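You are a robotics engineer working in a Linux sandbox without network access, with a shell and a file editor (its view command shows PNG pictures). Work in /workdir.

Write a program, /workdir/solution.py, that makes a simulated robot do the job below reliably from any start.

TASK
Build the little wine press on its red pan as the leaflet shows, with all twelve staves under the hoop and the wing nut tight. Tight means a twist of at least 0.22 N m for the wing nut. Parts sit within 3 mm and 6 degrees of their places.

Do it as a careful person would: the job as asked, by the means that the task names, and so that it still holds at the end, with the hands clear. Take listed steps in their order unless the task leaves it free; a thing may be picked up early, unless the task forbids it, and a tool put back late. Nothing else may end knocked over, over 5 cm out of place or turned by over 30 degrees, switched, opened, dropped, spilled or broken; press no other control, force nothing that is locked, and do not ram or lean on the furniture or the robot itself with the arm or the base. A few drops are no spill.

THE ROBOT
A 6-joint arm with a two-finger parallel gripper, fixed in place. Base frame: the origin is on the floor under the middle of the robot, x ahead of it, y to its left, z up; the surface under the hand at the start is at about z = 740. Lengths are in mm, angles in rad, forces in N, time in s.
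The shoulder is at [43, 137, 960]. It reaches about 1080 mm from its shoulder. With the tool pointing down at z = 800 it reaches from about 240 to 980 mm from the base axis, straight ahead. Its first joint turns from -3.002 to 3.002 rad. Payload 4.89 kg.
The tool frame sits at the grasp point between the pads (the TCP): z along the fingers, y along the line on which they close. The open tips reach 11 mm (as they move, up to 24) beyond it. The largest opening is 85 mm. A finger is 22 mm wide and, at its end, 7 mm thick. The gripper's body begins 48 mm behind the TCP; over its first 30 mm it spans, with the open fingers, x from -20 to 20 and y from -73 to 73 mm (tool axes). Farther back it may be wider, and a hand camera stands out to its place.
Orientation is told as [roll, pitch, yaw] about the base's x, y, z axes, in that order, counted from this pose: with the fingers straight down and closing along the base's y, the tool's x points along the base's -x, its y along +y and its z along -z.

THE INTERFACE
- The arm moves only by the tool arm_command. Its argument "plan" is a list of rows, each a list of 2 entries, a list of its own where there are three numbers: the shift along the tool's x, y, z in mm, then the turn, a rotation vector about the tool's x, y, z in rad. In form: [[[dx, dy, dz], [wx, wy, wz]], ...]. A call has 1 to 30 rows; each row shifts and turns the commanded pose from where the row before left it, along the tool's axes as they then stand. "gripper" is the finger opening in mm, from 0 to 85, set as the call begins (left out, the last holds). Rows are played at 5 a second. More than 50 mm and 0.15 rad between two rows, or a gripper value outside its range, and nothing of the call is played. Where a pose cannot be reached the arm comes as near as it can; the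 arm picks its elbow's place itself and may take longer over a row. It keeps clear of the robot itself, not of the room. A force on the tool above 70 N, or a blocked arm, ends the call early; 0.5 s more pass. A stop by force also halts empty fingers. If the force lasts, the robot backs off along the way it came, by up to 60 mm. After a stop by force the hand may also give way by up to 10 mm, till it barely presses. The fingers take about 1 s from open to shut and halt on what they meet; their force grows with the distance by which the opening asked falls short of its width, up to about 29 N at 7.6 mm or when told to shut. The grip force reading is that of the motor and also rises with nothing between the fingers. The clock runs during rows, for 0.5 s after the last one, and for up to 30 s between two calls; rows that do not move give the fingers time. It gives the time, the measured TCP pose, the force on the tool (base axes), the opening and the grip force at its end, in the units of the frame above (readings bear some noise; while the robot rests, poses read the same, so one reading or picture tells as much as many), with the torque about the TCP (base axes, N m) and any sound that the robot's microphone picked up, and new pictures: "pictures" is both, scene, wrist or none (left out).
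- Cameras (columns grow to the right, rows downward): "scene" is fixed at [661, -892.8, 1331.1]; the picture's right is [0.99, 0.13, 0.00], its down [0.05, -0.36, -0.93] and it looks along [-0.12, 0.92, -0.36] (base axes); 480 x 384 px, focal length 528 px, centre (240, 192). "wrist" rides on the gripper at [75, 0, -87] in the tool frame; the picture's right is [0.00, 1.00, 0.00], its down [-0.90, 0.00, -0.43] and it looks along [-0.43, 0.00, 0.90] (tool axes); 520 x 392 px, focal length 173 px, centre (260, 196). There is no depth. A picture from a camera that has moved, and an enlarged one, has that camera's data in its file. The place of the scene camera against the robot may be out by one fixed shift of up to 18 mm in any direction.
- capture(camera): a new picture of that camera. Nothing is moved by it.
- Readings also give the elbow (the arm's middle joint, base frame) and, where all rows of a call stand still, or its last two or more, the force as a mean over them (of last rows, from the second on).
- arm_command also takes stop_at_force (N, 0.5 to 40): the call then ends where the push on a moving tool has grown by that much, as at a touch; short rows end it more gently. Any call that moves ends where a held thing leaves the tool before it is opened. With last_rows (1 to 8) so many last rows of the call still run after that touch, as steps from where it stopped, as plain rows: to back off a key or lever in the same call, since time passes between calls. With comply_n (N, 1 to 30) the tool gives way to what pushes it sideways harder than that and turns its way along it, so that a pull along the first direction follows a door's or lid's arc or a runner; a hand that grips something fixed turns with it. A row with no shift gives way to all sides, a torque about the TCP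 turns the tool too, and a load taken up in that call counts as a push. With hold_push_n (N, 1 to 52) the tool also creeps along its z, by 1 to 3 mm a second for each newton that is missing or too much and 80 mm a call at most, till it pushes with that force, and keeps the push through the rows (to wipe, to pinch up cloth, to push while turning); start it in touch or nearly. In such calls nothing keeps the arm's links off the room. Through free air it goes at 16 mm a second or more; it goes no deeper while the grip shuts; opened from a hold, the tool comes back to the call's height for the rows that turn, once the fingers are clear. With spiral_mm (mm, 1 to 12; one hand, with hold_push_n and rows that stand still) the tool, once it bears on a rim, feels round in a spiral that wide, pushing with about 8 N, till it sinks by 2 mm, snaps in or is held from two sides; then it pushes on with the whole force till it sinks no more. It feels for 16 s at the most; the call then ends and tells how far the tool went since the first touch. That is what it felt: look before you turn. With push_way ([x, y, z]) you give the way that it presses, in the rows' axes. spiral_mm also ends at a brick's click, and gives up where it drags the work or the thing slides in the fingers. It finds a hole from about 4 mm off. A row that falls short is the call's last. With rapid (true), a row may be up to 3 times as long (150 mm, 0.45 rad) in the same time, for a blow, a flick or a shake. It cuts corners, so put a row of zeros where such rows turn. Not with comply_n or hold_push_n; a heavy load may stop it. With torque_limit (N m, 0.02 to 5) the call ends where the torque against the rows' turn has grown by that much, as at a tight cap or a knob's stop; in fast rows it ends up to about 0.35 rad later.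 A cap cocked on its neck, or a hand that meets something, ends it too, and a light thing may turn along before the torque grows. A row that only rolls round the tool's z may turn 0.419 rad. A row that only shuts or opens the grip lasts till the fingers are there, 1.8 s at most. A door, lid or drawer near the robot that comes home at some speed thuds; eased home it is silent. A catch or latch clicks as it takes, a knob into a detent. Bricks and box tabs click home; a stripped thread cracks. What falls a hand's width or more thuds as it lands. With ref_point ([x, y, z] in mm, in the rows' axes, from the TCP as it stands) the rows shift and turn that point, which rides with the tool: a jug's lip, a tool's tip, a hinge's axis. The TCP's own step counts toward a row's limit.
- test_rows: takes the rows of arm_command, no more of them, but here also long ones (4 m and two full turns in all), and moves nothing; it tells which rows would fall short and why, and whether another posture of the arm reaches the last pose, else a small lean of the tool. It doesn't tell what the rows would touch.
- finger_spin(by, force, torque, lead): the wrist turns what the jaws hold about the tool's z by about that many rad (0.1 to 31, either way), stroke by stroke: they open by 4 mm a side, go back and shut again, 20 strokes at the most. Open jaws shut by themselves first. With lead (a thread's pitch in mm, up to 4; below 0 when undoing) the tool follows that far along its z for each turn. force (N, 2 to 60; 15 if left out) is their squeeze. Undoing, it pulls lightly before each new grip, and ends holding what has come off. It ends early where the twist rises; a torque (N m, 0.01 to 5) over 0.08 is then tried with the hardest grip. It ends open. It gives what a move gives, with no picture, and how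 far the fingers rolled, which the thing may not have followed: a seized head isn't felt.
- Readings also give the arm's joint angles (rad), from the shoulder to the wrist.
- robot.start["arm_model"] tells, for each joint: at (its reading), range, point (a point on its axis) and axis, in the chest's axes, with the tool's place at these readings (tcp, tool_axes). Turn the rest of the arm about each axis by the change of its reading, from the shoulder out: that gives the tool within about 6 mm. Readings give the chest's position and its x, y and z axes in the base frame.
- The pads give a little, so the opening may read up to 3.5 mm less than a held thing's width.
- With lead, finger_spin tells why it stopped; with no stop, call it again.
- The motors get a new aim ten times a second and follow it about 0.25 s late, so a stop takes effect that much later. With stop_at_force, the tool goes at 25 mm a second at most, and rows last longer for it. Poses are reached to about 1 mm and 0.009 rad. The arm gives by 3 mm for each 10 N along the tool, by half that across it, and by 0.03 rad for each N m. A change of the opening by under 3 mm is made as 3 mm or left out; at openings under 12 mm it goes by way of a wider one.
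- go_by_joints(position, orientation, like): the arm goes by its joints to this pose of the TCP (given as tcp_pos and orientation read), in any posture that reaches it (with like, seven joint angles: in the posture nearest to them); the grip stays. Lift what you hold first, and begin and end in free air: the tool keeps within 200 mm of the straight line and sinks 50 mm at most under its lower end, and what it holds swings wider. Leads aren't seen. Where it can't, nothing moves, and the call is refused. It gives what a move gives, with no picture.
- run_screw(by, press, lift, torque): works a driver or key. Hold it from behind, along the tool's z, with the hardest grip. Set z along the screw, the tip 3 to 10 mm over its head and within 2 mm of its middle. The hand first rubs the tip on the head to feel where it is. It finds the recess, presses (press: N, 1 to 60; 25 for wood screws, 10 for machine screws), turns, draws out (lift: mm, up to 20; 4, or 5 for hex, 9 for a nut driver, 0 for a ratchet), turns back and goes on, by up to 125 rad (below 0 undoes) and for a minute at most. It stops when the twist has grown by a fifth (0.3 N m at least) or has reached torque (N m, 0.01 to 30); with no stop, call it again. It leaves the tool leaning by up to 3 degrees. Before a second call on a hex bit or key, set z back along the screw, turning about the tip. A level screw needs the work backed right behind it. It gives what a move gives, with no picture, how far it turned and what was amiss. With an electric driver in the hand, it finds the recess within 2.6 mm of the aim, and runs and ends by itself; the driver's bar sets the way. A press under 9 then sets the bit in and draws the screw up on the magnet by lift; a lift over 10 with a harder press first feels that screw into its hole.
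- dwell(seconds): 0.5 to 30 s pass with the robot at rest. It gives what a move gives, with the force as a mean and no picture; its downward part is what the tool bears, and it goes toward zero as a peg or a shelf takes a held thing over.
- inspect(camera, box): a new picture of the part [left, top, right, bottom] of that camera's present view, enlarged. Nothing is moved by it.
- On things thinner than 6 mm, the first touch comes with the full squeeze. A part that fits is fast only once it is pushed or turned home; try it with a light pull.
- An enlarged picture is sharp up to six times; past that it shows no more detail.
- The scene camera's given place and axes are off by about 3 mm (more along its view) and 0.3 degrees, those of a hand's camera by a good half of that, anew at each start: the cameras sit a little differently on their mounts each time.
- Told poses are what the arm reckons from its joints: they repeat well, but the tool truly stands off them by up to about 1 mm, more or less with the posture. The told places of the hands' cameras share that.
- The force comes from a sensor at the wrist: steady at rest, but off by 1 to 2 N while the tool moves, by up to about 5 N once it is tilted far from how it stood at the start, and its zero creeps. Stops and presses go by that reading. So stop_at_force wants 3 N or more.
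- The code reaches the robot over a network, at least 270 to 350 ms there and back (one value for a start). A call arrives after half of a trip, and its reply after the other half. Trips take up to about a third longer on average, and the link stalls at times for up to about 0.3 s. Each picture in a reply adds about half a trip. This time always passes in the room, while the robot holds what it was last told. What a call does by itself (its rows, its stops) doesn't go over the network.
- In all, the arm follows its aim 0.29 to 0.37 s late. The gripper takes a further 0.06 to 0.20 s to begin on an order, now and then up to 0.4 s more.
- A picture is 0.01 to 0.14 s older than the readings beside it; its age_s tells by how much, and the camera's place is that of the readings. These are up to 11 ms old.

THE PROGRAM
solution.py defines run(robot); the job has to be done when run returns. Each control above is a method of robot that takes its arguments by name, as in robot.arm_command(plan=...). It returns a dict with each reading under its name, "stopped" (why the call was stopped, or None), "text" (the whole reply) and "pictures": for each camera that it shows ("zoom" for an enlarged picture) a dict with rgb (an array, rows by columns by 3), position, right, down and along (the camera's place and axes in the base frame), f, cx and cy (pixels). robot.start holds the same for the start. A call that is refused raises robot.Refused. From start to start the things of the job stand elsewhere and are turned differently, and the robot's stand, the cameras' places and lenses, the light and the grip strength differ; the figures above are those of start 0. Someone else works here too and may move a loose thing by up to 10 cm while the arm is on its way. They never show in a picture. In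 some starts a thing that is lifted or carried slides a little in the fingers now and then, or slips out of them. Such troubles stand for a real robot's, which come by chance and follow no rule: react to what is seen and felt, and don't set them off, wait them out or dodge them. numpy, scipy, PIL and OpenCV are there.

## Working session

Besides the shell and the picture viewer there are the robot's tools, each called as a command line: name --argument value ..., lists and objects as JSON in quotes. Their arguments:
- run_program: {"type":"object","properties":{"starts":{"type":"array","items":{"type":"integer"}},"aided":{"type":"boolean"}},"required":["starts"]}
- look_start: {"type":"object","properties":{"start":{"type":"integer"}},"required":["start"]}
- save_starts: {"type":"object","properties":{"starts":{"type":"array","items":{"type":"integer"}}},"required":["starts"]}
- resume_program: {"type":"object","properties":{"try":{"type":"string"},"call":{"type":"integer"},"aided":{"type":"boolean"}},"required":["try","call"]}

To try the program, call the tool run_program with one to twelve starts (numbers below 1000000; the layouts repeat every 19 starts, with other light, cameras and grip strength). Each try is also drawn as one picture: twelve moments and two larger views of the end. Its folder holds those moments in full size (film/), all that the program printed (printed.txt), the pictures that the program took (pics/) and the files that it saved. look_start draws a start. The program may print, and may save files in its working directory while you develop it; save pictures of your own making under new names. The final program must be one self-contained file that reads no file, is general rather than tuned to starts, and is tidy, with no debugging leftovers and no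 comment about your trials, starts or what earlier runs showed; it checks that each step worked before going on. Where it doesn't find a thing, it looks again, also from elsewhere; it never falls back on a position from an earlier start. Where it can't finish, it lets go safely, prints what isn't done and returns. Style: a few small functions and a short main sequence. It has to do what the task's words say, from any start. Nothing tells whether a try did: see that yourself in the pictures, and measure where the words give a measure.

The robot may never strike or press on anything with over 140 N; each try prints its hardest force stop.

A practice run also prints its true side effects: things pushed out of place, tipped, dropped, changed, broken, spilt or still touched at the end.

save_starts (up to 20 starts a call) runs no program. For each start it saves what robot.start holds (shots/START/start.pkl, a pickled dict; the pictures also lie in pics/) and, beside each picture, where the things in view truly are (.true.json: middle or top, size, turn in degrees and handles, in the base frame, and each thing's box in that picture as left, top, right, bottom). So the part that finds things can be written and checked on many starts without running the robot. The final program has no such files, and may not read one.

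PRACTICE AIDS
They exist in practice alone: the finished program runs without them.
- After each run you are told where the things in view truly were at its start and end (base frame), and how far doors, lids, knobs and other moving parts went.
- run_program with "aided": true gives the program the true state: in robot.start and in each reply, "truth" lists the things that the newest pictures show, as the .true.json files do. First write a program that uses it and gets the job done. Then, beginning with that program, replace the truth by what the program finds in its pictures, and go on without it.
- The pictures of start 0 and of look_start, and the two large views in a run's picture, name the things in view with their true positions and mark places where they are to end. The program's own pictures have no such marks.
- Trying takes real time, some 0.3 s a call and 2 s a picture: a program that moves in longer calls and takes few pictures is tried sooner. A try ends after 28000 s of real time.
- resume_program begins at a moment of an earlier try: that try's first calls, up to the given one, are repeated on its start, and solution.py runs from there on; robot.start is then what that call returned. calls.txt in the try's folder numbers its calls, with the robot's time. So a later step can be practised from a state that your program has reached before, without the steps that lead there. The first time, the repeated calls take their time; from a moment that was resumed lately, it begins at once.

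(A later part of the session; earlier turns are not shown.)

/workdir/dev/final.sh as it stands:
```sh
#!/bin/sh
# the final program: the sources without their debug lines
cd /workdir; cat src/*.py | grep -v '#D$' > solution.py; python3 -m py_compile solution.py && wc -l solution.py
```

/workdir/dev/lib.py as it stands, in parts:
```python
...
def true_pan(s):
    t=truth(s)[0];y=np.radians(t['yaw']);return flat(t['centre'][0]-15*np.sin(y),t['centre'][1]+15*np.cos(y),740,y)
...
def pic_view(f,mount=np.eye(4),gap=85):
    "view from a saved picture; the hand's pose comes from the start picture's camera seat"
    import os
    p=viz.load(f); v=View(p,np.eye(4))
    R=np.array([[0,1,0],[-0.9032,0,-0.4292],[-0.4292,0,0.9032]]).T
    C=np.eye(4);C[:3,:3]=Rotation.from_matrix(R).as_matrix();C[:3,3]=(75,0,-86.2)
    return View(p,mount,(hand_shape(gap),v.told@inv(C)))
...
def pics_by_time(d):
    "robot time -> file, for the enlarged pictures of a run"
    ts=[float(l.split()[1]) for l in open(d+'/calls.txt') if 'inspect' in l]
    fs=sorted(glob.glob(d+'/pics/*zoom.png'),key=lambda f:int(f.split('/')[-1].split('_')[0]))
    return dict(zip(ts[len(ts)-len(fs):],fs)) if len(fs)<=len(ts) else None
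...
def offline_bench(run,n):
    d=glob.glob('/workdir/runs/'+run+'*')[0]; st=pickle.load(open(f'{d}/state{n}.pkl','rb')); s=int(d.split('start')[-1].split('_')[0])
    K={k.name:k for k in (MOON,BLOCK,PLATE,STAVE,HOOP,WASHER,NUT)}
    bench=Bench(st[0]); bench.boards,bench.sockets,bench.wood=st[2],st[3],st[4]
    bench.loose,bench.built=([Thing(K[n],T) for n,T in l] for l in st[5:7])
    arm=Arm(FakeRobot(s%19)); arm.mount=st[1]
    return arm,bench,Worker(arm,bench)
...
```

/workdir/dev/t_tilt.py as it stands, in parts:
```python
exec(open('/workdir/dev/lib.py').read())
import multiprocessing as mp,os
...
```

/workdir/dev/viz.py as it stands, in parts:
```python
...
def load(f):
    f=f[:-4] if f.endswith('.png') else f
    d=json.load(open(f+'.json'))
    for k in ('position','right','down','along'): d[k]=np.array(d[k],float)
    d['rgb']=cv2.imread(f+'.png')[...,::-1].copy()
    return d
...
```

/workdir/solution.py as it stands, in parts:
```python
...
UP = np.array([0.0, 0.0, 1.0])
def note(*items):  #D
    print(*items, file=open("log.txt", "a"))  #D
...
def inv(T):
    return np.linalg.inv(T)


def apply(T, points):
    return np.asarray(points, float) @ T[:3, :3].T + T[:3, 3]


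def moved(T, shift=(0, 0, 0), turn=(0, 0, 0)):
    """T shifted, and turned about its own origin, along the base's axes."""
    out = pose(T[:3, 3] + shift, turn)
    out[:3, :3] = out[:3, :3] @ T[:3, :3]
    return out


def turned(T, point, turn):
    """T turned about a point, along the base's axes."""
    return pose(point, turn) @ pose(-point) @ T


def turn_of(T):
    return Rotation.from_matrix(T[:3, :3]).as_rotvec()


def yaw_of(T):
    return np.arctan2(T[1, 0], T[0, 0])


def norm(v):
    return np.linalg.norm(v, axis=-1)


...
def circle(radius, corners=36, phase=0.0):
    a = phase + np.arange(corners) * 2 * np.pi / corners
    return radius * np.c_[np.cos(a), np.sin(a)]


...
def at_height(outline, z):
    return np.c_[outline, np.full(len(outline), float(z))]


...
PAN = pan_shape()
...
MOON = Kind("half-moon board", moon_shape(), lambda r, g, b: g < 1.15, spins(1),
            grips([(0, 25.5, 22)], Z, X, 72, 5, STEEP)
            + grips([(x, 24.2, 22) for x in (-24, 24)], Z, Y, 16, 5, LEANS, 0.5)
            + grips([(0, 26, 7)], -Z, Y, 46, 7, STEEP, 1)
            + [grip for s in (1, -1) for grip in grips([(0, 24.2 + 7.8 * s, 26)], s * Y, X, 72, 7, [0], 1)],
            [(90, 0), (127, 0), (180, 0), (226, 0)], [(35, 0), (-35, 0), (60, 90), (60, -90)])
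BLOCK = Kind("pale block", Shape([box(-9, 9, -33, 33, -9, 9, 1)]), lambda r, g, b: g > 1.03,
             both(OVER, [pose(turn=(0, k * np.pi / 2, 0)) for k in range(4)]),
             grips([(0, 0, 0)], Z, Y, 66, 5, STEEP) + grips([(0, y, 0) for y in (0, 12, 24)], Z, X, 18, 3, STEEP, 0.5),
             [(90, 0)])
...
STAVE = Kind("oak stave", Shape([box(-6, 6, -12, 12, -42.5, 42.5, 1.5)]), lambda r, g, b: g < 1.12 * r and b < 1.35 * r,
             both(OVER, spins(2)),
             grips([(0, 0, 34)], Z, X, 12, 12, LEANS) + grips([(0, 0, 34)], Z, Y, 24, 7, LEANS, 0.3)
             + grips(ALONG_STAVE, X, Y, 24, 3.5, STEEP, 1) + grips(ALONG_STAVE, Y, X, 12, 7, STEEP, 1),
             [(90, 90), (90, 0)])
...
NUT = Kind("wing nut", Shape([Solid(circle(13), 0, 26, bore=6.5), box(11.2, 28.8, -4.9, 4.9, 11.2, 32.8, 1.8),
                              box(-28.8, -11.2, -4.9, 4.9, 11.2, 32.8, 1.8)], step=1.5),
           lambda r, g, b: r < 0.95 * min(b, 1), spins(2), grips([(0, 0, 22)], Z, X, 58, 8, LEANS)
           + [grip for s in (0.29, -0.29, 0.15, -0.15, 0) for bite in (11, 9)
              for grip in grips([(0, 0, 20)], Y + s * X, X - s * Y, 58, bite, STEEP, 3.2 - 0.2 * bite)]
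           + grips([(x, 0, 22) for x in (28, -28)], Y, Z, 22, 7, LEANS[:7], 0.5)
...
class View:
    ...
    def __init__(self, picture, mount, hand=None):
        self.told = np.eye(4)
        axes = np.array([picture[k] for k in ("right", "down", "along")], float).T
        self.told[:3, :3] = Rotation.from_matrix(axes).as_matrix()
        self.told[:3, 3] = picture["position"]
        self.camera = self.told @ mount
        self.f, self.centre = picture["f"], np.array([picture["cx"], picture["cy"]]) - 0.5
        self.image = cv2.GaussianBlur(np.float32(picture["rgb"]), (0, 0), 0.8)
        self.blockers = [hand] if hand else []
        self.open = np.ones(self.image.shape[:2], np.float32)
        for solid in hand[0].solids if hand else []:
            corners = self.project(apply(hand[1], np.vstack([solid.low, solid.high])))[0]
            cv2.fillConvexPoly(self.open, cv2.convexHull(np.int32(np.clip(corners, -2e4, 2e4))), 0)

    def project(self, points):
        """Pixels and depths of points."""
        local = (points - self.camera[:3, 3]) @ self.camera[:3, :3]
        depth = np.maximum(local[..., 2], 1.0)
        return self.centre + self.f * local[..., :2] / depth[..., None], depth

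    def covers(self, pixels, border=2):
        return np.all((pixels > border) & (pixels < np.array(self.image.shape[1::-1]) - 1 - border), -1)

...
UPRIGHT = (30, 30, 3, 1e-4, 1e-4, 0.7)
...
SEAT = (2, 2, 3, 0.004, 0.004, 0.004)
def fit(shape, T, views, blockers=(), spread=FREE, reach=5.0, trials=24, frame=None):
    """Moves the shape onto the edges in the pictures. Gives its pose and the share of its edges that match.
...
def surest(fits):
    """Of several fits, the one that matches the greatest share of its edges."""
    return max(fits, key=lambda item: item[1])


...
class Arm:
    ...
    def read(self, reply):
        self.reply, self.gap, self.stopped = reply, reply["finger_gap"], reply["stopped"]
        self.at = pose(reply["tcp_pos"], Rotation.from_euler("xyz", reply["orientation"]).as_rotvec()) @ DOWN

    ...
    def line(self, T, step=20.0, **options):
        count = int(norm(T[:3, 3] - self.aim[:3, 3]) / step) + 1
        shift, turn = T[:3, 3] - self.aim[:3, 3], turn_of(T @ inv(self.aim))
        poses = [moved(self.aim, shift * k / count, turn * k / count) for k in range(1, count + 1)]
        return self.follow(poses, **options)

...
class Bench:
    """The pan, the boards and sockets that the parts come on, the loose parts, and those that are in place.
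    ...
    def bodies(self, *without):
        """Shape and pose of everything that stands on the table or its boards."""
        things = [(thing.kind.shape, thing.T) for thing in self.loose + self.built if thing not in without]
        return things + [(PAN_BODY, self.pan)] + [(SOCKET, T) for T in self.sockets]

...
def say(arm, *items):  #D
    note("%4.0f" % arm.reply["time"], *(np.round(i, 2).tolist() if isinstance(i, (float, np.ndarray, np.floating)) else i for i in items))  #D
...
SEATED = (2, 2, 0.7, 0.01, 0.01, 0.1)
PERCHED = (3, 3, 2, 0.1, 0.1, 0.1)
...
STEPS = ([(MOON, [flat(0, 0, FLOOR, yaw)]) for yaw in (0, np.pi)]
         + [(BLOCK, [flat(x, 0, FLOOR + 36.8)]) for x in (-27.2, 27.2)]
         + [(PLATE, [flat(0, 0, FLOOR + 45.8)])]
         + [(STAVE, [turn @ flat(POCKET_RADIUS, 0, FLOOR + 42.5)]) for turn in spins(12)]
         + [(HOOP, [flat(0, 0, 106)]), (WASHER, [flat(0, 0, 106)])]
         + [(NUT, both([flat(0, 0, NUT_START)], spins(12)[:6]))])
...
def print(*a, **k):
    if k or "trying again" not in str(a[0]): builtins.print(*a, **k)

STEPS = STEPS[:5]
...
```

```bash
cd /workdir && dev/final.sh && for d in runs/041_*; do echo $d; awk '/== step 2/{f=1} /== step 4/{f=0} f' $d/log.txt | grep -E " (down|slid|lies|push|spiral|MISHAP) " | cut -c1-125; grep MISHAP $d/log.txt; done
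```

```text
1558 solution.py
runs/041_start126
 214 down [0.11, -0.04, -0.5] [0.1, -0.7, 1.6] True
 216 slid 4.24 [0.0, 0.2, 0.9] False
 220 lies 0.89 [0.4, -0.3, -0.2, 0.0, 0.0, 0.1] pan 0.94 [0.1, 0.4, 0.3, -0.0, -0.0, 0.0] 0.89 0.88
 254 down [-0.71, 0.31, -0.87] [-0.1, 0.6, 0.7] True
 256 slid 4.04 [0.1, 0.0, 0.0] False
 260 lies 0.9 [-0.6, 0.0, -0.1, -0.0, -0.0, -0.2] pan 0.91 [-0.0, 0.2, 0.1, -0.0, -0.0, 0.0] 0.9 0.84
runs/041_start127
 208 down [-0.04, -0.49, -0.45] [-0.3, -0.9, 1.0] True
 210 slid 3.83 [-0.5, -0.5, 1.1] False
 213 lies 0.88 [-0.1, 0.5, -0.0, -0.0, 0.0, -0.2] pan 0.94 [0.2, 0.3, 0.1, -0.0, -0.0, 0.0] 0.88 0.89
 250 down [0.34, 0.18, -1.63] [-0.4, -0.6, 1.3] True
 252 slid 3.8 [-0.2, -1.4, -0.1] False
 256 lies 0.9 [-0.8, 0.0, -0.1, -0.0, -0.0, 0.0] pan 0.93 [0.2, 0.1, 0.1, -0.0, -0.0, 0.0] 0.9 0.85
runs/041_start135
 240 down [0.08, -0.03, 0.01] [-0.1, -1.0, 0.6] True
 242 slid 4.03 [-0.3, -1.2, 0.5] False
 246 lies 0.89 [-0.3, 0.1, -0.0, 0.0, 0.0, 0.2] pan 0.9 [0.8, -0.0, 0.1, 0.0, -0.0, -0.1] 0.89 0.89
 276 down [0.48, -0.86, 0.03] [1.1, 0.2, 0.1] True
 278 slid 3.9 [0.7, 0.4, -0.4] False
 282 lies 0.86 [0.5, 0.1, -0.1, -0.0, -0.0, -0.0] pan 0.94 [-0.5, 0.1, 0.2, -0.0, 0.0, -0.0] 0.86 0.85
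runs/041_start141
 212 down [-0.37, 0.96, 1.37] [0.8, 0.1, 1.6] True
 214 slid 3.57 [0.6, -0.5, 0.1] False
 218 lies 0.89 [-1.1, 0.7, 0.2, -0.0, -0.0, 0.0] pan 0.94 [0.7, -0.1, 0.1, 0.0, -0.0, -0.0] 0.89 0.88
 246 down [0.08, 0.02, 0.39] [0.2, 0.0, 0.3] True
 248 slid 3.77 [-0.5, 0.9, -0.2] False
 252 lies 0.9 [-0.8, -0.4, 0.0, 0.0, -0.0, 0.2] pan 0.89 [0.8, -0.3, -0.0, 0.0, 0.0, 0.0] 0.9 0.88
runs/041_start142
 200 down [0.38, -0.48, -0.56] [1.0, -0.1, 1.6] True
 203 slid 3.78 [0.3, 0.4, 1.2] False
 206 lies 0.9 [0.4, -0.4, -0.2, -0.0, 0.0, 0.3] pan 0.92 [0.0, 0.1, 0.2, -0.0, -0.0, 0.0] 0.9 0.88
 244 down [0.35, 0.27, 0.6] [-0.2, -0.1, 1.2] True
 247 slid 3.96 [0.1, -1.0, 0.4] False
 251 lies 0.9 [-0.0, 0.9, -0.2, 0.0, 0.0, -0.1] pan 0.93 [-0.0, -0.0, 0.2, 0.0, -0.0, -0.0] 0.9 0.81
runs/041_start145
 212 down [0.43, 0.03, -0.53] [-1.0, 0.0, 1.1] True
 214 slid 3.8 [-1.0, 0.0, 0.0] False
 218 lies 0.88 [-0.5, -0.1, -0.1, -0.0, -0.0, -0.0] pan 0.92 [-0.0, 0.5, 0.4, -0.0, -0.0, 0.0] 0.88 0.89
 253 down [0.29, 0.47, 0.48] [0.6, -0.4, 1.6] True
 255 slid 4.46 [0.8, -0.6, 0.8] False
 259 lies 0.89 [-0.4, -0.1, -0.1, -0.0, 0.0, -0.1] pan 0.9 [0.2, 0.2, 0.2, -0.0, -0.0, 0.0] 0.89 0.82
runs/041_start152
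 224 down [0.81, 0.89, -0.85] [0.0, 0.2, 0.6] True
 226 slid 4.1 [0.1, 0.1, 0.0] False
 230 lies 0.85 [-0.6, 0.3, -0.2, 0.0, -0.0, -0.0] pan 0.94 [-0.2, 0.1, 0.3, -0.0, -0.0, 0.0] 0.85 0.87
 259 down [0.47, -0.21, -0.94] [-0.2, -0.3, 1.0] True
 261 slid 3.73 [-0.3, -0.5, -0.3] False
 265 lies 0.9 [-0.6, 0.2, -0.1, -0.0, -0.0, -0.2] pan 0.94 [0.3, 0.1, 0.1, 0.0, 0.0, 0.0] 0.9 0.88
runs/041_start153
 199 down [0.63, -0.07, -0.89] [0.2, -0.3, 1.6] True
 201 slid 3.23 [-0.3, 0.6, 0.9] False
 204 lies 0.91 [-0.2, -0.3, -0.1, -0.0, 0.0, 0.1] pan 0.91 [-0.4, -0.1, 0.2, 0.0, 0.0, -0.0] 0.91 0.87
 233 down [0.36, -0.4, -0.26] [0.2, -0.6, 1.8] True
 235 slid 4.0 [-0.5, 0.0, 0.8] False
 239 lies 0.88 [-0.1, 0.1, -0.1, -0.0, -0.0, 0.3] pan 0.94 [-0.4, -0.3, 0.2, -0.0, 0.0, -0.0] 0.88 0.88
runs/041_start154
 200 down [0.01, 0.48, -0.86] [0.8, -0.7, 0.2] True
 202 slid 4.6 [0.6, -0.6, -1.2] False
 206 lies 0.88 [0.6, -0.0, -0.1, 0.0, 0.0, -0.2] pan 0.91 [-0.0, -0.1, 0.1, 0.0, -0.0, -0.0] 0.88 0.89
 236 down [0.3, -0.92, -1.11] [0.6, -0.9, 1.1] True
 238 slid 4.32 [0.1, -0.2, 0.2] False
 242 lies 0.9 [0.1, 0.1, -0.1, -0.0, -0.0, -0.1] pan 0.95 [-0.1, -0.1, 0.0, 0.0, 0.0, 0.0] 0.9 0.87
runs/041_start160
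 207 down [0.14, 0.41, -0.28] [0.7, -0.4, 0.4] True
 209 slid 3.81 [0.0, -0.3, -0.5] False
 213 lies 0.88 [-0.3, 0.8, -0.2, -0.0, -0.0, -0.1] pan 0.92 [0.2, 0.1, 0.4, -0.0, -0.0, 0.0] 0.88 0.89
 240 down [-0.61, -0.01, -0.18] [-0.3, -0.2, 1.1] True
 242 slid 3.9 [-0.4, 0.3, 0.3] False
 246 lies 0.88 [-0.9, 0.1, -0.1, 0.0, -0.0, 0.3] pan 0.91 [0.0, 0.2, 0.1, -0.0, -0.0, -0.0] 0.88 0.86
 263 MISHAP the part slipped out of the fingers
```

```bash
cd /workdir && cp solution.py tmp/final_042.py && grep -c "#D\|note(\|say(\|save_state\|dump_state" solution.py; awk 'length>120' solution.py | wc -l; python3 -m pyflakes solution.py 2>/dev/null
```

```text
0
0
```

run_program --starts '[168,169,170,171,172,173,174,175,176,177,178,179]'

```text
start 168: the program ran to its end; ended at 1151 s after 446 calls; force stops 0; side effects: none; picture: runs/042_start168/film.png
truly, at the start (base frame, mm): press pan middle [513.0, 485.0, 810.0], turned -46.0 degrees; oak stave middle [304.0, 826.0, 792.0], turned -47.0 degrees; oak stave middle [349.0, 778.0, 792.0], turned -47.0 degrees; oak stave middle [393.0, 731.0, 792.0], turned -47.0 degrees; oak stave middle [438.0, 684.0, 792.0], turned -47.0 degrees; oak stave middle [257.0, 781.0, 792.0], turned -47.0 degrees; oak stave middle [301.0, 734.0, 792.0], turned -47.0 degrees; oak stave middle [346.0, 687.0, 792.0], turned -47.0 degrees; oak stave middle [391.0, 639.0, 792.0], turned -47.0 degrees; oak stave middle [209.0, 736.0, 792.0], turned -47.0 degrees; oak stave middle [254.0, 689.0, 792.0], turned -47.0 degrees; oak stave middle [299.0, 642.0, 792.0], turned -47.0 degrees; oak stave middle [343.0, 595.0, 792.0], turned -47.0 degrees; half-moon board middle [616.0, 213.0, 766.0], turned -59.0 degrees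; pale block middle [139.0, 720.0, 759.0], turned 71.0 degrees; half-moon board middle [695.0, 126.0, 766.0], turned -47.0 degrees
truly, at the end (base frame, mm): press pan middle [513.0, 486.0, 810.0], turned -46.0 degrees; oak stave middle [465.0, 481.0, 817.0], turned -75.0 degrees; oak stave middle [509.0, 554.0, 817.0], turned -166.0 degrees; oak stave middle [582.0, 511.0, 817.0], turned -76.0 degrees; oak stave middle [481.0, 455.0, 817.0], turned 134.0 degrees; oak stave middle [481.0, 539.0, 817.0], turned -136.0 degrees; oak stave middle [566.0, 538.0, 817.0], turned 134.0 degrees; oak stave middle [566.0, 454.0, 817.0], turned -135.0 degrees; oak stave middle [466.0, 512.0, 817.0], turned -106.0 degrees; oak stave middle [540.0, 554.0, 817.0], turned 165.0 degrees; oak stave middle [582.0, 480.0, 817.0], turned -106.0 degrees; half-moon board middle [543.0, 515.0, 791.0], turned -45.0 degrees; pale block middle [505.0, 515.0, 812.0], turned -45.0 degrees; half-moon board middle [505.0, 477.0, 791.0], turned 135.0 degrees; pale block middle [544.0, 476.0, 812.0], turned 17.0 degrees; pressure plate middle [524.0, 496.0, 831.0], turned -138.0 degrees
The wing nut is tight, at 0.45 N m.

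start 169: the program ran to its end; ended at 1201 s after 475 calls; force stops 0; side effects: none; picture: runs/042_start169/film.png
truly, at the start (base frame, mm): press pan middle [393.0, 445.0, 810.0], turned -36.0 degrees; oak stave middle [195.0, 795.0, 792.0], turned -45.0 degrees; oak stave middle [241.0, 749.0, 792.0], turned -45.0 degrees; oak stave middle [287.0, 703.0, 792.0], turned -45.0 degrees; oak stave middle [333.0, 657.0, 792.0], turned -45.0 degrees; oak stave middle [149.0, 749.0, 792.0], turned -45.0 degrees; oak stave middle [195.0, 703.0, 792.0], turned -45.0 degrees; oak stave middle [241.0, 657.0, 792.0], turned -45.0 degrees; oak stave middle [287.0, 611.0, 792.0], turned -45.0 degrees; oak stave middle [103.0, 703.0, 792.0], turned -45.0 degrees; oak stave middle [149.0, 657.0, 792.0], turned -45.0 degrees; oak stave middle [195.0, 611.0, 792.0], turned -45.0 degrees; oak stave middle [241.0, 565.0, 792.0], turned -45.0 degrees; half-moon board middle [491.0, 174.0, 766.0], turned 53.0 degrees; pale block middle [98.0, 789.0, 749.0], turned -35.0 degrees; half-moon board middle [554.0, 44.0, 766.0], turned -43.0 degrees
truly, at the end (base frame, mm): press pan middle [393.0, 445.0, 810.0], turned -36.0 degrees; oak stave middle [426.0, 403.0, 817.0], turned -156.0 degrees; oak stave middle [378.0, 513.0, 817.0], turned -156.0 degrees; oak stave middle [457.0, 482.0, 817.0], turned -66.0 degrees; oak stave middle [367.0, 409.0, 817.0], turned 144.0 degrees; oak stave middle [354.0, 493.0, 817.0], turned -126.0 degrees; oak stave middle [438.0, 505.0, 817.0], turned 144.0 degrees; oak stave middle [451.0, 422.0, 817.0], turned -125.0 degrees; oak stave middle [396.0, 398.0, 817.0], turned 174.0 degrees; oak stave middle [342.0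, 464.0, 817.0], turned -96.0 degrees; oak stave middle [409.0, 517.0, 817.0], turned 174.0 degrees; oak stave middle [462.0, 451.0, 817.0], turned -96.0 degrees; half-moon board middle [418.0, 479.0, 791.0], turned -36.0 degrees; pale block middle [424.0, 442.0, 812.0], turned 144.0 degrees; half-moon board middle [387.0, 436.0, 791.0], turned 144.0 degrees; pale block middle [380.0, 474.0, 812.0], turned -36.0 degrees
red plate: it does not come away in the fingers; trying again
The wing nut is tight, at 0.42 N m.

start 170: the program ran to its end; ended at 1098 s after 438 calls; force stops 0; side effects: none; picture: runs/042_start170/film.png
truly, at the start (base frame, mm): press pan middle [344.0, -512.0, 810.0], turned 19.0 degrees; oak stave middle [729.0, -331.0, 792.0], turned -133.0 degrees; oak stave middle [684.0, -378.0, 792.0], turned -133.0 degrees; oak stave middle [639.0, -426.0, 792.0], turned -133.0 degrees; oak stave middle [595.0, -473.0, 792.0], turned -133.0 degrees; oak stave middle [681.0, -287.0, 792.0], turned -133.0 degrees; oak stave middle [637.0, -334.0, 792.0], turned -133.0 degrees; oak stave middle [592.0, -381.0, 792.0], turned -133.0 degrees; oak stave middle [548.0, -428.0, 792.0], turned -133.0 degrees; oak stave middle [634.0, -242.0, 792.0], turned -133.0 degrees; oak stave middle [589.0, -289.0, 792.0], turned -133.0 degrees; oak stave middle [545.0, -337.0, 792.0], turned -133.0 degrees; oak stave middle [500.0, -384.0, 792.0], turned -133.0 degrees; half-moon board middle [109.0, -621.0, 766.0], turned -80.0 degrees; pale block middle [598.0, -175.0, 759.0], turned 155.0 degrees; half-moon board middle [-33.0, -700.0, 766.0], turned 116.0 degrees
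truly, at the end (base frame, mm): press pan middle [344.0, -512.0, 810.0], turned 19.0 degrees; oak stave middle [398.0, -509.0, 817.0], turned 79.0 degrees; oak stave middle [327.0, -557.0, 817.0], turned 169.0 degrees; oak stave middle [350.0, -438.0, 817.0], turned -11.0 degrees; oak stave middle [384.0, -536.0, 817.0], turned 49.0 degrees; oak stave middle [299.0, -543.0, 817.0], turned 139.0 degrees; oak stave middle [293.0, -458.0, 817.0], turned -131.0 degrees; oak stave middle [378.0, -453.0, 817.0], turned -41.0 degrees; oak stave middle [359.0, -554.0, 817.0], turned 19.0 degrees; oak stave middle [282.0, -517.0, 817.0], turned 109.0 degrees; oak stave middle [319.0, -441.0, 817.0], turned -161.0 degrees; oak stave middle [396.0, -478.0, 817.0], turned -71.0 degrees; half-moon board middle [330.0, -472.0, 791.0], turned 19.0 degrees; pale block middle [364.0, -489.0, 812.0], turned 19.0 degrees; half-moon board middle [347.0, -523.0, 791.0], turned -161.0 degrees; pale block middle [313.0, -507.0, 812.0], turned 19.0 degrees
The wing nut is tight, at 0.49 N m.

start 171: the program ran to its end; ended at 1125 s after 443 calls; force stops 0; side effects: none; picture: runs/042_start171/film.png
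truly, at the start (base frame, mm): press pan middle [513.0, 454.0, 810.0], turned 129.0 degrees; oak stave middle [276.0, 797.0, 792.0], turned -49.0 degrees; oak stave middle [319.0, 748.0, 792.0], turned -49.0 degrees; oak stave middle [362.0, 699.0, 792.0], turned -49.0 degrees; oak stave middle [404.0, 650.0, 792.0], turned -49.0 degrees; oak stave middle [227.0, 754.0, 792.0], turned -49.0 degrees; oak stave middle [270.0, 705.0, 792.0], turned -49.0 degrees; oak stave middle [313.0, 656.0, 792.0], turned -49.0 degrees; oak stave middle [356.0, 607.0, 792.0], turned -49.0 degrees; oak stave middle [178.0, 711.0, 792.0], turned -49.0 degrees; oak stave middle [221.0, 662.0, 792.0], turned -49.0 degrees; oak stave middle [264.0, 613.0, 792.0], turned -49.0 degrees; oak stave middle [307.0, 564.0, 792.0], turned -49.0 degrees; half-moon board middle [545.0, 165.0, 766.0], turned -41.0 degrees; pale block middle [202.0, 599.0, 759.0], turned -171.0 degrees; half-moon board middle [679.0, 32.0, 766.0], turned 125.0 degrees
truly, at the end (base frame, mm): press pan middle [513.0, 454.0, 810.0], turned 129.0 degrees; oak stave middle [523.0, 501.0, 817.0], turned 159.0 degrees; oak stave middle [557.0, 423.0, 817.0], turned -111.0 degrees; oak stave middle [480.0, 388.0, 817.0], turned 159.0 degrees; oak stave middle [445.0, 466.0, 817.0], turned -111.0 degrees; oak stave middle [547.0, 482.0, 817.0], turned 129.0 degrees; oak stave middle [539.0, 398.0, 817.0], turned -141.0 degrees; oak stave middle [455.0, 407.0, 817.0], turned 129.0 degrees; oak stave middle [463.0, 492.0, 817.0], turned -141.0 degrees; oak stave middle [492.0, 504.0, 817.0], turned -171.0 degrees; oak stave middle [560.0, 454.0, 817.0], turned -81.0 degrees; oak stave middle [441.0, 435.0, 817.0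], turned -81.0 degrees; half-moon board middle [480.0, 428.0, 791.0], turned 129.0 degrees; pale block middle [518.0, 425.0, 812.0], turned -50.0 degrees; half-moon board middle [522.0, 461.0, 791.0], turned -51.0 degrees; pale block middle [484.0, 465.0, 812.0], turned -51.0 degrees
The wing nut is tight, at 0.45 N m.

start 172: the program ran to its end; ended at 1113 s after 440 calls; force stops 0; side effects: none; picture: runs/042_start172/film.png
truly, at the start (base frame, mm): press pan middle [388.0, -541.0, 810.0], turned 143.0 degrees; oak stave middle [766.0, -368.0, 792.0], turned -138.0 degrees; oak stave middle [718.0, -411.0, 792.0], turned -138.0 degrees; oak stave middle [670.0, -455.0, 792.0], turned -138.0 degrees; oak stave middle [622.0, -499.0, 792.0], turned -138.0 degrees; oak stave middle [722.0, -320.0, 792.0], turned -138.0 degrees; oak stave middle [674.0, -363.0, 792.0], turned -138.0 degrees; oak stave middle [626.0, -407.0, 792.0], turned -138.0 degrees; oak stave middle [578.0, -451.0, 792.0], turned -138.0 degrees; oak stave middle [679.0, -272.0, 792.0], turned -138.0 degrees; oak stave middle [631.0, -315.0, 792.0], turned -138.0 degrees; oak stave middle [583.0, -359.0, 792.0], turned -138.0 degrees; oak stave middle [535.0, -403.0, 792.0], turned -138.0 degrees; half-moon board middle [152.0, -678.0, 766.0], turned -128.0 degrees; pale block middle [624.0, -190.0, 759.0], turned -19.0 degrees; half-moon board middle [71.0, -780.0, 766.0], turned -128.0 degrees
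truly, at the end (base frame, mm): press pan middle [388.0, -541.0, 810.0], turned 143.0 degrees; oak stave middle [356.0, -498.0, 817.0], turned 23.0 degrees; oak stave middle [435.0, -530.0, 817.0], turned 113.0 degrees; oak stave middle [402.0, -609.0, 817.0], turned 23.0 degrees; oak stave middle [323.0, -577.0, 817.0], turned -67.0 degrees; oak stave middle [386.0, -494.0, 817.0], turned 173.0 degrees; oak stave middle [438.0, -561.0, 817.0], turned 82.0 degrees; oak stave middle [371.0, -612.0, 817.0], turned 173.0 degrees; oak stave middle [320.0, -546.0, 817.0], turned -98.0 degrees; oak stave middle [416.0, -506.0, 817.0], turned 143.0 degrees; oak stave middle [426.0, -589.0, 817.0], turned 53.0 degrees; oak stave middle [343.0, -600.0, 817.0], turned 143.0 degrees; oak stave middle [331.0, -517.0, 817.0], turned -127.0 degrees; half-moon board middle [363.0, -574.0, 791.0], turned 143.0 degrees; pale block middle [358.0, -537.0, 812.0], turned -37.0 degrees; half-moon board middle [395.0, -532.0, 791.0], turned -37.0 degrees
The wing nut is tight, at 0.43 N m.

start 173: the program ran to its end; ended at 1248 s after 480 calls; force stops 0; side effects: none; picture: runs/042_start173/film.png
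truly, at the start (base frame, mm): press pan middle [627.0, -148.0, 810.0], turned 96.0 degrees; oak stave middle [746.0, 268.0, 792.0], turned -92.0 degrees; oak stave middle [744.0, 204.0, 792.0], turned -92.0 degrees; oak stave middle [742.0, 139.0, 792.0], turned -92.0 degrees; oak stave middle [740.0, 74.0, 792.0], turned -92.0 degrees; oak stave middle [681.0, 270.0, 792.0], turned -92.0 degrees; oak stave middle [679.0, 205.0, 792.0], turned -92.0 degrees; oak stave middle [677.0, 141.0, 792.0], turned -92.0 degrees; oak stave middle [675.0, 76.0, 792.0], turned -92.0 degrees; oak stave middle [616.0, 272.0, 792.0], turned -92.0 degrees; oak stave middle [614.0, 207.0, 792.0], turned -92.0 degrees; oak stave middle [612.0, 142.0, 792.0], turned -92.0 degrees; oak stave middle [610.0, 77.0, 792.0], turned -92.0 degrees; half-moon board middle [469.0, -375.0, 766.0], turned 152.0 degrees; pale block middle [558.0, 143.0, 759.0], turned -6.0 degrees; half-moon board middle [458.0, -526.0, 765.0], turned -109.0 degrees
truly, at the end (base frame, mm): press pan middle [627.0, -148.0, 810.0], turned 96.0 degrees; oak stave middle [637.0, -95.0, 817.0], turned 156.0 degrees; oak stave middle [667.0, -174.0, 817.0], turned 66.0 degrees; oak stave middle [588.0, -205.0, 817.0], turned 156.0 degrees; oak stave middle [558.0, -126.0, 817.0], turned -114.0 degrees; oak stave middle [661.0, -114.0, 817.0], turned 126.0 degrees; oak stave middle [648.0, -198.0, 817.0], turned -144.0 degrees; oak stave middle [577.0, -101.0, 817.0], turned 36.0 degrees; oak stave middle [672.0, -143.0, 817.0], turned 96.0 degrees; oak stave middle [618.0, -209.0, 817.0], turned -174.0 degrees; oak stave middle [553.0, -156.0, 817.0], turned 96.0 degrees; oak stave middle [606.0, -90.0, 817.0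], turned 6.0 degrees; half-moon board middle [586.0, -153.0, 791.0], turned 96.0 degrees; pale block middle [616.0, -176.0, 812.0], turned 97.0 degrees; half-moon board middle [639.0, -147.0, 791.0], turned -84.0 degrees; pale block middle [609.0, -123.0, 812.0], turned -83.0 degrees
wing nut: it is no longer there; trying again
The wing nut is tight, at 0.42 N m.

start 174: the program ran to its end; ended at 1135 s after 447 calls; force stops 0; side effects: none; picture: runs/042_start174/film.png
truly, at the start (base frame, mm): press pan middle [524.0, 483.0, 810.0], turned -133.0 degrees; oak stave middle [336.0, 866.0, 792.0], turned -45.0 degrees; oak stave middle [382.0, 820.0, 792.0], turned -45.0 degrees; oak stave middle [428.0, 774.0, 792.0], turned -45.0 degrees; oak stave middle [474.0, 728.0, 792.0], turned -45.0 degrees; oak stave middle [290.0, 820.0, 792.0], turned -45.0 degrees; oak stave middle [336.0, 774.0, 792.0], turned -45.0 degrees; oak stave middle [382.0, 728.0, 792.0], turned -45.0 degrees; oak stave middle [428.0, 682.0, 792.0], turned -45.0 degrees; oak stave middle [244.0, 774.0, 792.0], turned -45.0 degrees; oak stave middle [290.0, 728.0, 792.0], turned -45.0 degrees; oak stave middle [336.0, 682.0, 792.0], turned -45.0 degrees; oak stave middle [382.0, 636.0, 792.0], turned -45.0 degrees; half-moon board middle [592.0, 235.0, 766.0], turned 45.0 degrees; pale block middle [364.0, 904.0, 755.0], turned 24.0 degrees; half-moon board middle [703.0, 125.0, 766.0], turned -34.0 degrees
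truly, at the end (base frame, mm): press pan middle [524.0, 483.0, 810.0], turned -133.0 degrees; oak stave middle [490.0, 514.0, 817.0], turned -133.0 degrees; oak stave middle [579.0, 433.0, 817.0], turned -132.0 degrees; oak stave middle [494.0, 430.0, 817.0], turned 138.0 degrees; oak stave middle [517.0, 531.0, 817.0], turned -163.0 degrees; oak stave middle [592.0, 491.0, 817.0], turned -72.0 degrees; oak stave middle [553.0, 416.0, 817.0], turned -163.0 degrees; oak stave middle [477.0, 456.0, 817.0], turned -72.0 degrees; oak stave middle [547.0, 532.0, 817.0], turned 168.0 degrees; oak stave middle [593.0, 460.0, 817.0], turned -103.0 degrees; oak stave middle [477.0, 487.0, 817.0], turned -102.0 degrees; oak stave middle [575.0, 518.0, 817.0], turned 138.0 degrees; half-moon board middle [515.0, 492.0, 791.0], turned 48.0 degrees; pale block middle [553.0, 493.0, 812.0], turned 48.0 degrees; half-moon board middle [554.0, 456.0, 791.0], turned -132.0 degrees; pale block middle [517.0, 454.0, 812.0], turned -133.0 degrees
pale block: the fingers find no room round it; trying again
The wing nut is tight, at 0.45 N m.

start 175: the program ran to its end; ended at 1136 s after 445 calls; force stops 0; side effects: none; picture: runs/042_start175/film.png
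truly, at the start (base frame, mm): press pan middle [279.0, -452.0, 810.0], turned 122.0 degrees; oak stave middle [640.0, -238.0, 792.0], turned -132.0 degrees; oak stave middle [597.0, -286.0, 792.0], turned -132.0 degrees; oak stave middle [553.0, -334.0, 792.0], turned -132.0 degrees; oak stave middle [510.0, -382.0, 792.0], turned -132.0 degrees; oak stave middle [592.0, -194.0, 792.0], turned -132.0 degrees; oak stave middle [548.0, -242.0, 792.0], turned -132.0 degrees; oak stave middle [505.0, -291.0, 792.0], turned -132.0 degrees; oak stave middle [461.0, -339.0, 792.0], turned -132.0 degrees; oak stave middle [544.0, -151.0, 792.0], turned -132.0 degrees; oak stave middle [500.0, -199.0, 792.0], turned -132.0 degrees; oak stave middle [457.0, -247.0, 792.0], turned -132.0 degrees; oak stave middle [413.0, -295.0, 792.0], turned -132.0 degrees; half-moon board middle [20.0, -543.0, 766.0], turned 149.0 degrees; pale block middle [609.0, -124.0, 755.0], turned 133.0 degrees; half-moon board middle [-105.0, -683.0, 766.0], turned -151.0 degrees
truly, at the end (base frame, mm): press pan middle [279.0, -452.0, 810.0], turned 122.0 degrees; oak stave middle [326.0, -457.0, 817.0], turned 92.0 degrees; oak stave middle [269.0, -520.0, 817.0], turned 2.0 degrees; oak stave middle [206.0, -463.0, 817.0], turned -88.0 degrees; oak stave middle [294.0, -407.0, 817.0], turned 152.0 degrees; oak stave middle [319.0, -488.0, 817.0], turned 62.0 degrees; oak stave middle [239.0, -513.0, 817.0], turned -28.0 degrees; oak stave middle [213.0, -431.0, 817.0], turned -118.0 degrees; oak stave middle [317.0, -428.0, 817.0], turned 122.0 degrees; oak stave middle [298.0, -511.0, 817.0], turned 32.0 degrees; oak stave middle [216.0, -492.0, 817.0], turned -58.0 degrees; oak stave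 middle [234.0, -409.0, 817.0], turned -148.0 degrees; half-moon board middle [245.0, -474.0, 791.0], turned 122.0 degrees; pale block middle [252.0, -437.0, 812.0], turned -58.0 degrees; half-moon board middle [289.0, -446.0, 791.0], turned -58.0 degrees; pale block middle [281.0, -482.0, 812.0], turned 123.0 degrees
The wing nut is tight, at 0.45 N m.

start 176: the program ran to its end; ended at 1132 s after 440 calls; force stops 0; side effects: none; picture: runs/042_start176/film.png
truly, at the start (base frame, mm): press pan middle [541.0, 371.0, 810.0], turned -67.0 degrees; oak stave middle [363.0, 745.0, 792.0], turned -46.0 degrees; oak stave middle [408.0, 698.0, 792.0], turned -46.0 degrees; oak stave middle [453.0, 652.0, 792.0], turned -46.0 degrees; oak stave middle [498.0, 605.0, 792.0], turned -46.0 degrees; oak stave middle [316.0, 700.0, 792.0], turned -46.0 degrees; oak stave middle [361.0, 653.0, 792.0], turned -46.0 degrees; oak stave middle [407.0, 606.0, 792.0], turned -46.0 degrees; oak stave middle [452.0, 560.0, 792.0], turned -46.0 degrees; oak stave middle [270.0, 655.0, 792.0], turned -46.0 degrees; oak stave middle [315.0, 608.0, 792.0], turned -46.0 degrees; oak stave middle [360.0, 561.0, 792.0], turned -46.0 degrees; oak stave middle [405.0, 515.0, 792.0], turned -46.0 degrees; half-moon board middle [651.0, 144.0, 766.0], turned -45.0 degrees; pale block middle [148.0, 583.0, 759.0], turned 8.0 degrees; half-moon board middle [755.0, -37.0, 764.0], turned 97.0 degrees
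truly, at the end (base frame, mm): press pan middle [541.0, 371.0, 810.0], turned -67.0 degrees; oak stave middle [548.0, 318.0, 817.0], turned 173.0 degrees; oak stave middle [563.0, 437.0, 817.0], turned 173.0 degrees; oak stave middle [615.0, 369.0, 817.0], turned 83.0 degrees; oak stave middle [518.0, 330.0, 817.0], turned 143.0 degrees; oak stave middle [507.0, 414.0, 817.0], turned -127.0 degrees; oak stave middle [592.0, 425.0, 817.0], turned 143.0 degrees; oak stave middle [603.0, 340.0, 817.0], turned 52.0 degrees; oak stave middle [500.0, 354.0, 817.0], turned -67.0 degrees; oak stave middle [532.0, 433.0, 817.0], turned -157.0 degrees; oak stave middle [611.0, 401.0, 817.0], turned -67.0 degrees; oak stave middle [578.0, 321.0, 817.0], turned 23.0 degrees; half-moon board middle [580.0, 387.0, 791.0], turned -68.0 degrees; pale block middle [565.0, 352.0, 812.0], turned -67.0 degrees; half-moon board middle [530.0, 367.0, 791.0], turned 113.0 degrees; pale block middle [545.0, 402.0, 812.0], turned -67.0 degrees
The wing nut is tight, at 0.45 N m.

start 177: the program ran to its end; ended at 1481 s after 562 calls; force stops 0; side effects: none; picture: runs/042_start177/film.png
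truly, at the start (base frame, mm): press pan middle [626.0, -182.0, 810.0], turned -97.0 degrees; oak stave middle [753.0, 217.0, 792.0], turned -93.0 degrees; oak stave middle [750.0, 152.0, 792.0], turned -93.0 degrees; oak stave middle [747.0, 87.0, 792.0], turned -93.0 degrees; oak stave middle [744.0, 22.0, 792.0], turned -93.0 degrees; oak stave middle [688.0, 220.0, 792.0], turned -93.0 degrees; oak stave middle [685.0, 155.0, 792.0], turned -93.0 degrees; oak stave middle [682.0, 90.0, 792.0], turned -93.0 degrees; oak stave middle [679.0, 25.0, 792.0], turned -93.0 degrees; oak stave middle [624.0, 223.0, 792.0], turned -93.0 degrees; oak stave middle [620.0, 158.0, 792.0], turned -93.0 degrees; oak stave middle [617.0, 93.0, 792.0], turned -93.0 degrees; oak stave middle [614.0, 28.0, 792.0], turned -93.0 degrees; half-moon board middle [520.0, -425.0, 766.0], turned -92.0 degrees; pale block middle [604.0, 283.0, 749.0], turned -72.0 degrees; half-moon board middle [472.0, -595.0, 766.0], turned -111.0 degrees
truly, at the end (base frame, mm): press pan middle [626.0, -182.0, 810.0], turned -97.0 degrees; oak stave middle [605.0, -232.0, 817.0], turned 143.0 degrees; oak stave middle [592.0, -147.0, 817.0], turned -127.0 degrees; oak stave middle [677.0, -136.0, 817.0], turned -37.0 degrees; oak stave middle [688.0, -219.0, 817.0], turned 53.0 degrees; oak stave middle [581.0, -176.0, 817.0], turned 83.0 degrees; oak stave middle [648.0, -125.0, 817.0], turned 173.0 degrees; oak stave middle [700.0, -191.0, 817.0], turned -97.0 degrees; oak stave middle [633.0, -244.0, 817.0], turned -7.0 degrees; oak stave middle [617.0, -129.0, 817.0], turned -157.0 degrees; oak stave middle [696.0, -161.0, 817.0], turned -67.0 degrees; oak stave middle [664.0, -239.0,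 817.0], turned 23.0 degrees; half-moon board middle [667.0, -187.0, 791.0], turned -97.0 degrees; pale block middle [637.0, -210.0, 812.0], turned 83.0 degrees; half-moon board middle [613.0, -181.0, 791.0], turned 83.0 degrees; pale block middle [643.0, -157.0, 812.0], turned -97.0 degrees
hoop: the part slipped out of the fingers; trying again
brass washer: it is not near where it was; trying again
wing nut: the part slipped out of the fingers; trying again
The wing nut is tight, at 0.42 N m.

start 178: the program ran to its end; ended at 1172 s after 458 calls; force stops 0; side effects: none; picture: runs/042_start178/film.png
truly, at the start (base frame, mm): press pan middle [516.0, 462.0, 810.0], turned 126.0 degrees; oak stave middle [320.0, 859.0, 792.0], turned -44.0 degrees; oak stave middle [367.0, 814.0, 792.0], turned -44.0 degrees; oak stave middle [414.0, 769.0, 792.0], turned -44.0 degrees; oak stave middle [460.0, 723.0, 792.0], turned -44.0 degrees; oak stave middle [275.0, 813.0, 792.0], turned -44.0 degrees; oak stave middle [322.0, 767.0, 792.0], turned -44.0 degrees; oak stave middle [368.0, 722.0, 792.0], turned -44.0 degrees; oak stave middle [415.0, 677.0, 792.0], turned -44.0 degrees; oak stave middle [230.0, 766.0, 792.0], turned -44.0 degrees; oak stave middle [277.0, 721.0, 792.0], turned -44.0 degrees; oak stave middle [323.0, 675.0, 792.0], turned -44.0 degrees; oak stave middle [370.0, 630.0, 792.0], turned -44.0 degrees; half-moon board middle [666.0, 176.0, 766.0], turned -32.0 degrees; pale block middle [220.0, 708.0, 759.0], turned -114.0 degrees; half-moon board middle [722.0, 80.0, 766.0], turned 62.0 degrees
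truly, at the end (base frame, mm): press pan middle [516.0, 462.0, 810.0], turned 126.0 degrees; oak stave middle [498.0, 513.0, 817.0], turned -174.0 degrees; oak stave middle [564.0, 460.0, 817.0], turned -84.0 degrees; oak stave middle [511.0, 394.0, 817.0], turned -174.0 degrees; oak stave middle [529.0, 508.0, 817.0], turned 156.0 degrees; oak stave middle [559.0, 428.0, 817.0], turned -114.0 degrees; oak stave middle [480.0, 398.0, 817.0], turned 156.0 degrees; oak stave middle [450.0, 478.0, 817.0], turned -114.0 degrees; oak stave middle [553.0, 488.0, 817.0], turned 126.0 degrees; oak stave middle [540.0, 404.0, 817.0], turned -144.0 degrees; oak stave middle [456.0, 418.0, 817.0], turned 126.0 degrees; oak stave middle [469.0, 502.0, 817.0], turned -144.0 degrees; half-moon board middle [482.0, 437.0, 791.0], turned 126.0 degrees; pale block middle [489.0, 474.0, 812.0], turned 126.0 degrees; half-moon board middle [526.0, 469.0, 791.0], turned -54.0 degrees; pale block middle [520.0, 432.0, 812.0], turned -54.0 degrees
The wing nut is tight, at 0.44 N m.

start 179: the program ran to its end; ended at 1087 s after 436 calls; force stops 0; side effects: none; picture: runs/042_start179/film.png
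truly, at the start (base frame, mm): press pan middle [487.0, 458.0, 810.0], turned 88.0 degrees; oak stave middle [294.0, 832.0, 792.0], turned -44.0 degrees; oak stave middle [340.0, 786.0, 792.0], turned -44.0 degrees; oak stave middle [387.0, 741.0, 792.0], turned -44.0 degrees; oak stave middle [433.0, 695.0, 792.0], turned -44.0 degrees; oak stave middle [248.0, 785.0, 792.0], turned -44.0 degrees; oak stave middle [295.0, 740.0, 792.0], turned -44.0 degrees; oak stave middle [341.0, 694.0, 792.0], turned -44.0 degrees; oak stave middle [388.0, 649.0, 792.0], turned -44.0 degrees; oak stave middle [203.0, 739.0, 792.0], turned -44.0 degrees; oak stave middle [249.0, 693.0, 792.0], turned -44.0 degrees; oak stave middle [296.0, 648.0, 792.0], turned -44.0 degrees; oak stave middle [342.0, 602.0, 792.0], turned -44.0 degrees; half-moon board middle [571.0, 172.0, 766.0], turned -19.0 degrees; pale block middle [120.0, 656.0, 759.0], turned -62.0 degrees; half-moon board middle [667.0, 98.0, 766.0], turned -76.0 degrees
truly, at the end (base frame, mm): press pan middle [487.0, 458.0, 810.0], turned 88.0 degrees; oak stave middle [504.0, 509.0, 817.0], turned 148.0 degrees; oak stave middle [522.0, 426.0, 817.0], turned -122.0 degrees; oak stave middle [440.0, 408.0, 817.0], turned 148.0 degrees; oak stave middle [421.0, 490.0, 817.0], turned -122.0 degrees; oak stave middle [526.0, 486.0, 817.0], turned -62.0 degrees; oak stave middle [500.0, 405.0, 817.0], turned -152.0 degrees; oak stave middle [419.0, 430.0, 817.0], turned -62.0 degrees; oak stave middle [445.0, 511.0, 817.0], turned -152.0 degrees; oak stave middle [532.0, 456.0, 817.0], turned -92.0 degrees; oak stave middle [412.0, 460.0, 817.0], turned -92.0 degrees; oak stave middle [474.0, 518.0, 817.0],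 turned 178.0 degrees; half-moon board middle [446.0, 459.0, 791.0], turned 89.0 degrees; pale block middle [473.0, 485.0, 812.0], turned -92.0 degrees; half-moon board middle [499.0, 458.0, 791.0], turned -92.0 degrees; pale block middle [471.0, 432.0, 812.0], turned -92.0 degrees
The wing nut is tight, at 0.42 N m.
```

```bash
cd /workdir && cmp solution.py tmp/final_042.py && echo "solution.py = final_042" && cat > dev/t_end.py <<'EOF'
# refits parts, free in all six ways, in the pictures of a final-build batch
exec(open('/workdir/dev/lib.py').read())
ims=[];blocks=[]
for d in sorted(glob.glob('/workdir/runs/'+sys.argv[1]+'_*')):
    s=int(d.split('start')[-1]);m=pics_by_time(d);ts=sorted(m)
    pan=true_pan(s);best=None
    for k in range(1,8):
        cal=[pic_view(m[t]) for t in ts[k:k+7]]
        P,sh=fit(PAN,pan,cal,spread=UPRIGHT+SEAT,reach=8,trials=30)
        if best is None or sh>best[1]: best=(P,sh,inv(cal[0].told)@cal[0].camera)
        if k>=3 and best[1]>0.8: break
    pan,_,mount=best;b=Bench(pan);line=[]
    for i,(kind,places) in enumerate(STEPS):
        if kind is STAVE and i%4: continue
        goal=pan@places[0]
        if kind is NUT: break
        cands=[]
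        for t in ts[15:]:
            p=viz.load(m[t]) if False else None
            j=json.load(open(m[t].replace('.png','.json')))
            c=np.array(j['position'] if 'position' in j else j['camera']['position'],float)
            if norm(c-apply(goal,kind.shape.middle))<215: cands.append(t)
        res=[]
        for t in cands:
            v=pic_view(m[t],mount,72)
            if v.covers(v.project(apply(goal,kind.shape.middle))[0]):
                q=fit(kind.shape,goal,[v],b.bodies(),SEATED,3,6)[1]
                if q>0.55: res.append((q,t,v))
        if not res: line.append(f'{kind.name}:?');continue
        q,t,v=max(res,key=lambda r:r[0])
        tips=at_height(np.vstack([(0,0),circle(min(.25,8/kind.shape.radius),4,yaw_of(pan))]),0)
        T,sh=surest(fit(kind.shape,moved(turned(goal,apply(goal,kind.shape.middle),tip),2*UP*tip.any()),[v],b.bodies(),PERCHED,4,30) for tip in tips)
        if sh<q+0.1: T,sh=fit(kind.shape,goal,[v],b.bodies(),SEATED,3)
        miss=inv(goal)@T;turn=turn_of(miss)*(1,1,kind in(MOON,BLOCK,STAVE))
        line.append(f'{kind.name.split()[-1][:5]} {sh:.2f}/{norm(miss[:3,3]):.1f}mm/{np.degrees(norm(turn)):.0f}d')
        if kind is BLOCK and s==168: blocks.append(m[t])
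    print(s,' '.join(line),flush=True)
print(blocks)
EOF
time python3 dev/t_end.py 042; python3 - <<'EOF'
import glob,cv2,numpy as np
ims=[]
for d in sorted(glob.glob('/workdir/runs/042_*')):
    im=cv2.imread(d+'/film.png'); im=cv2.resize(im[600:1000,70:570],(400,320),interpolation=cv2.INTER_AREA) if False else cv2.imread(sorted(glob.glob(d+'/film/*.png'))[-1])
    im=cv2.resize(im,(400,320),interpolation=cv2.INTER_AREA); cv2.putText(im,d[-3:],(5,18),0,.6,(0,255,255),2); ims.append(im)
cv2.imwrite('/workdir/tmp/a.png',np.vstack([np.hstack(ims[k:k+4]) for k in (0,4,8)]))
EOF
```

```text
solution.py = final_042
168 board 0.83/0.9mm/0d board 0.88/0.7mm/0d block 0.91/0.6mm/0d block 0.90/0.7mm/0d plate 0.85/0.7mm/0d stave 0.89/0.8mm/0d stave 0.90/0.9mm/0d stave 0.77/0.8mm/0d hoop 0.87/0.3mm/0d washe 0.94/1.1mm/0d
169 board 0.82/1.0mm/0d board 0.86/0.9mm/0d block 0.90/0.5mm/0d block 0.91/0.6mm/0d plate 0.86/0.6mm/0d stave 0.86/0.2mm/0d stave 0.86/0.6mm/0d stave 0.77/0.4mm/0d hoop 0.88/0.9mm/0d washe 0.95/0.4mm/0d
170 board 0.85/1.4mm/0d board 0.83/1.1mm/0d block 0.94/0.5mm/0d block 0.88/0.2mm/0d plate 0.87/0.6mm/0d stave 0.85/0.5mm/0d stave 0.77/0.7mm/0d stave 0.74/1.1mm/0d hoop 0.87/0.7mm/0d washe 0.93/0.5mm/0d
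171 board 0.86/1.2mm/0d board 0.83/1.2mm/0d block 0.88/0.8mm/0d block 0.90/0.6mm/0d plate 0.86/0.5mm/0d stave 0.82/1.2mm/1d stave 0.77/1.4mm/1d stave 0.74/0.6mm/0d hoop 0.89/1.3mm/0d washe 0.94/0.3mm/0d
172 board 0.78/1.4mm/0d board 0.83/0.7mm/0d block 0.91/0.6mm/0d block 0.91/0.6mm/0d plate 0.90/0.6mm/0d stave 0.77/0.4mm/1d stave 0.90/0.6mm/0d stave 0.73/0.1mm/0d hoop 0.88/0.2mm/0d washe 0.95/0.3mm/0d
173 board 0.84/1.1mm/0d board 0.80/0.9mm/0d block 0.89/0.3mm/0d block 0.88/0.7mm/0d plate 0.88/0.4mm/0d stave 0.84/0.5mm/1d stave 0.74/0.5mm/2d stave 0.76/0.3mm/0d hoop 0.89/0.5mm/0d washe 0.95/0.2mm/0d
174 board 0.81/1.0mm/0d board 0.81/1.7mm/0d block 0.88/0.9mm/0d block 0.90/1.2mm/0d plate 0.89/1.5mm/0d stave 0.73/1.6mm/0d stave 0.89/1.5mm/0d stave 0.88/0.5mm/0d hoop 0.89/0.9mm/0d washe 0.94/0.5mm/0d
175 board 0.83/1.0mm/1d board 0.83/0.9mm/0d block 0.89/0.7mm/0d block 0.94/0.5mm/0d plate 0.87/0.5mm/0d stave 0.80/0.8mm/1d stave 0.90/0.7mm/0d stave 0.75/0.3mm/0d hoop 0.88/0.8mm/0d washe 0.95/0.6mm/0d
176 board 0.84/1.3mm/0d board 0.79/1.7mm/1d block 0.94/0.3mm/0d block 0.90/0.9mm/0d plate 0.85/0.7mm/0d stave 0.71/0.6mm/0d stave 0.90/0.6mm/0d stave 0.77/0.3mm/0d hoop 0.87/1.3mm/0d washe 0.94/0.6mm/0d
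177 board 0.83/1.3mm/0d board 0.82/1.1mm/0d block 0.90/0.6mm/0d block 0.85/1.1mm/0d plate 0.86/0.5mm/0d stave 0.86/1.1mm/0d stave 0.88/0.4mm/0d stave 0.74/0.2mm/0d hoop 0.87/0.6mm/0d washe 0.92/0.2mm/0d
178 board 0.83/1.4mm/0d board 0.82/1.0mm/0d block 0.87/0.6mm/0d block 0.90/0.7mm/0d plate 0.89/0.6mm/0d stave 0.83/0.8mm/1d stave 0.78/1.1mm/1d stave 0.76/0.8mm/0d hoop 0.90/0.9mm/0d washe 0.94/1.1mm/0d
179 board 0.84/1.1mm/1d board 0.81/0.8mm/0d block 0.91/0.5mm/0d block 0.86/0.9mm/0d plate 0.90/0.6mm/0d stave 0.89/0.9mm/0d stave 0.77/1.1mm/1d stave 0.74/1.0mm/0d hoop 0.87/0.5mm/0d washe 0.95/0.2mm/0d
['/workdir/runs/042_start168/pics/121_zoom.png', '/workdir/runs/042_start168/pics/127_zoom.png']
real	1m12.455s
user	1m23.812s
sys	0m0.796s
```

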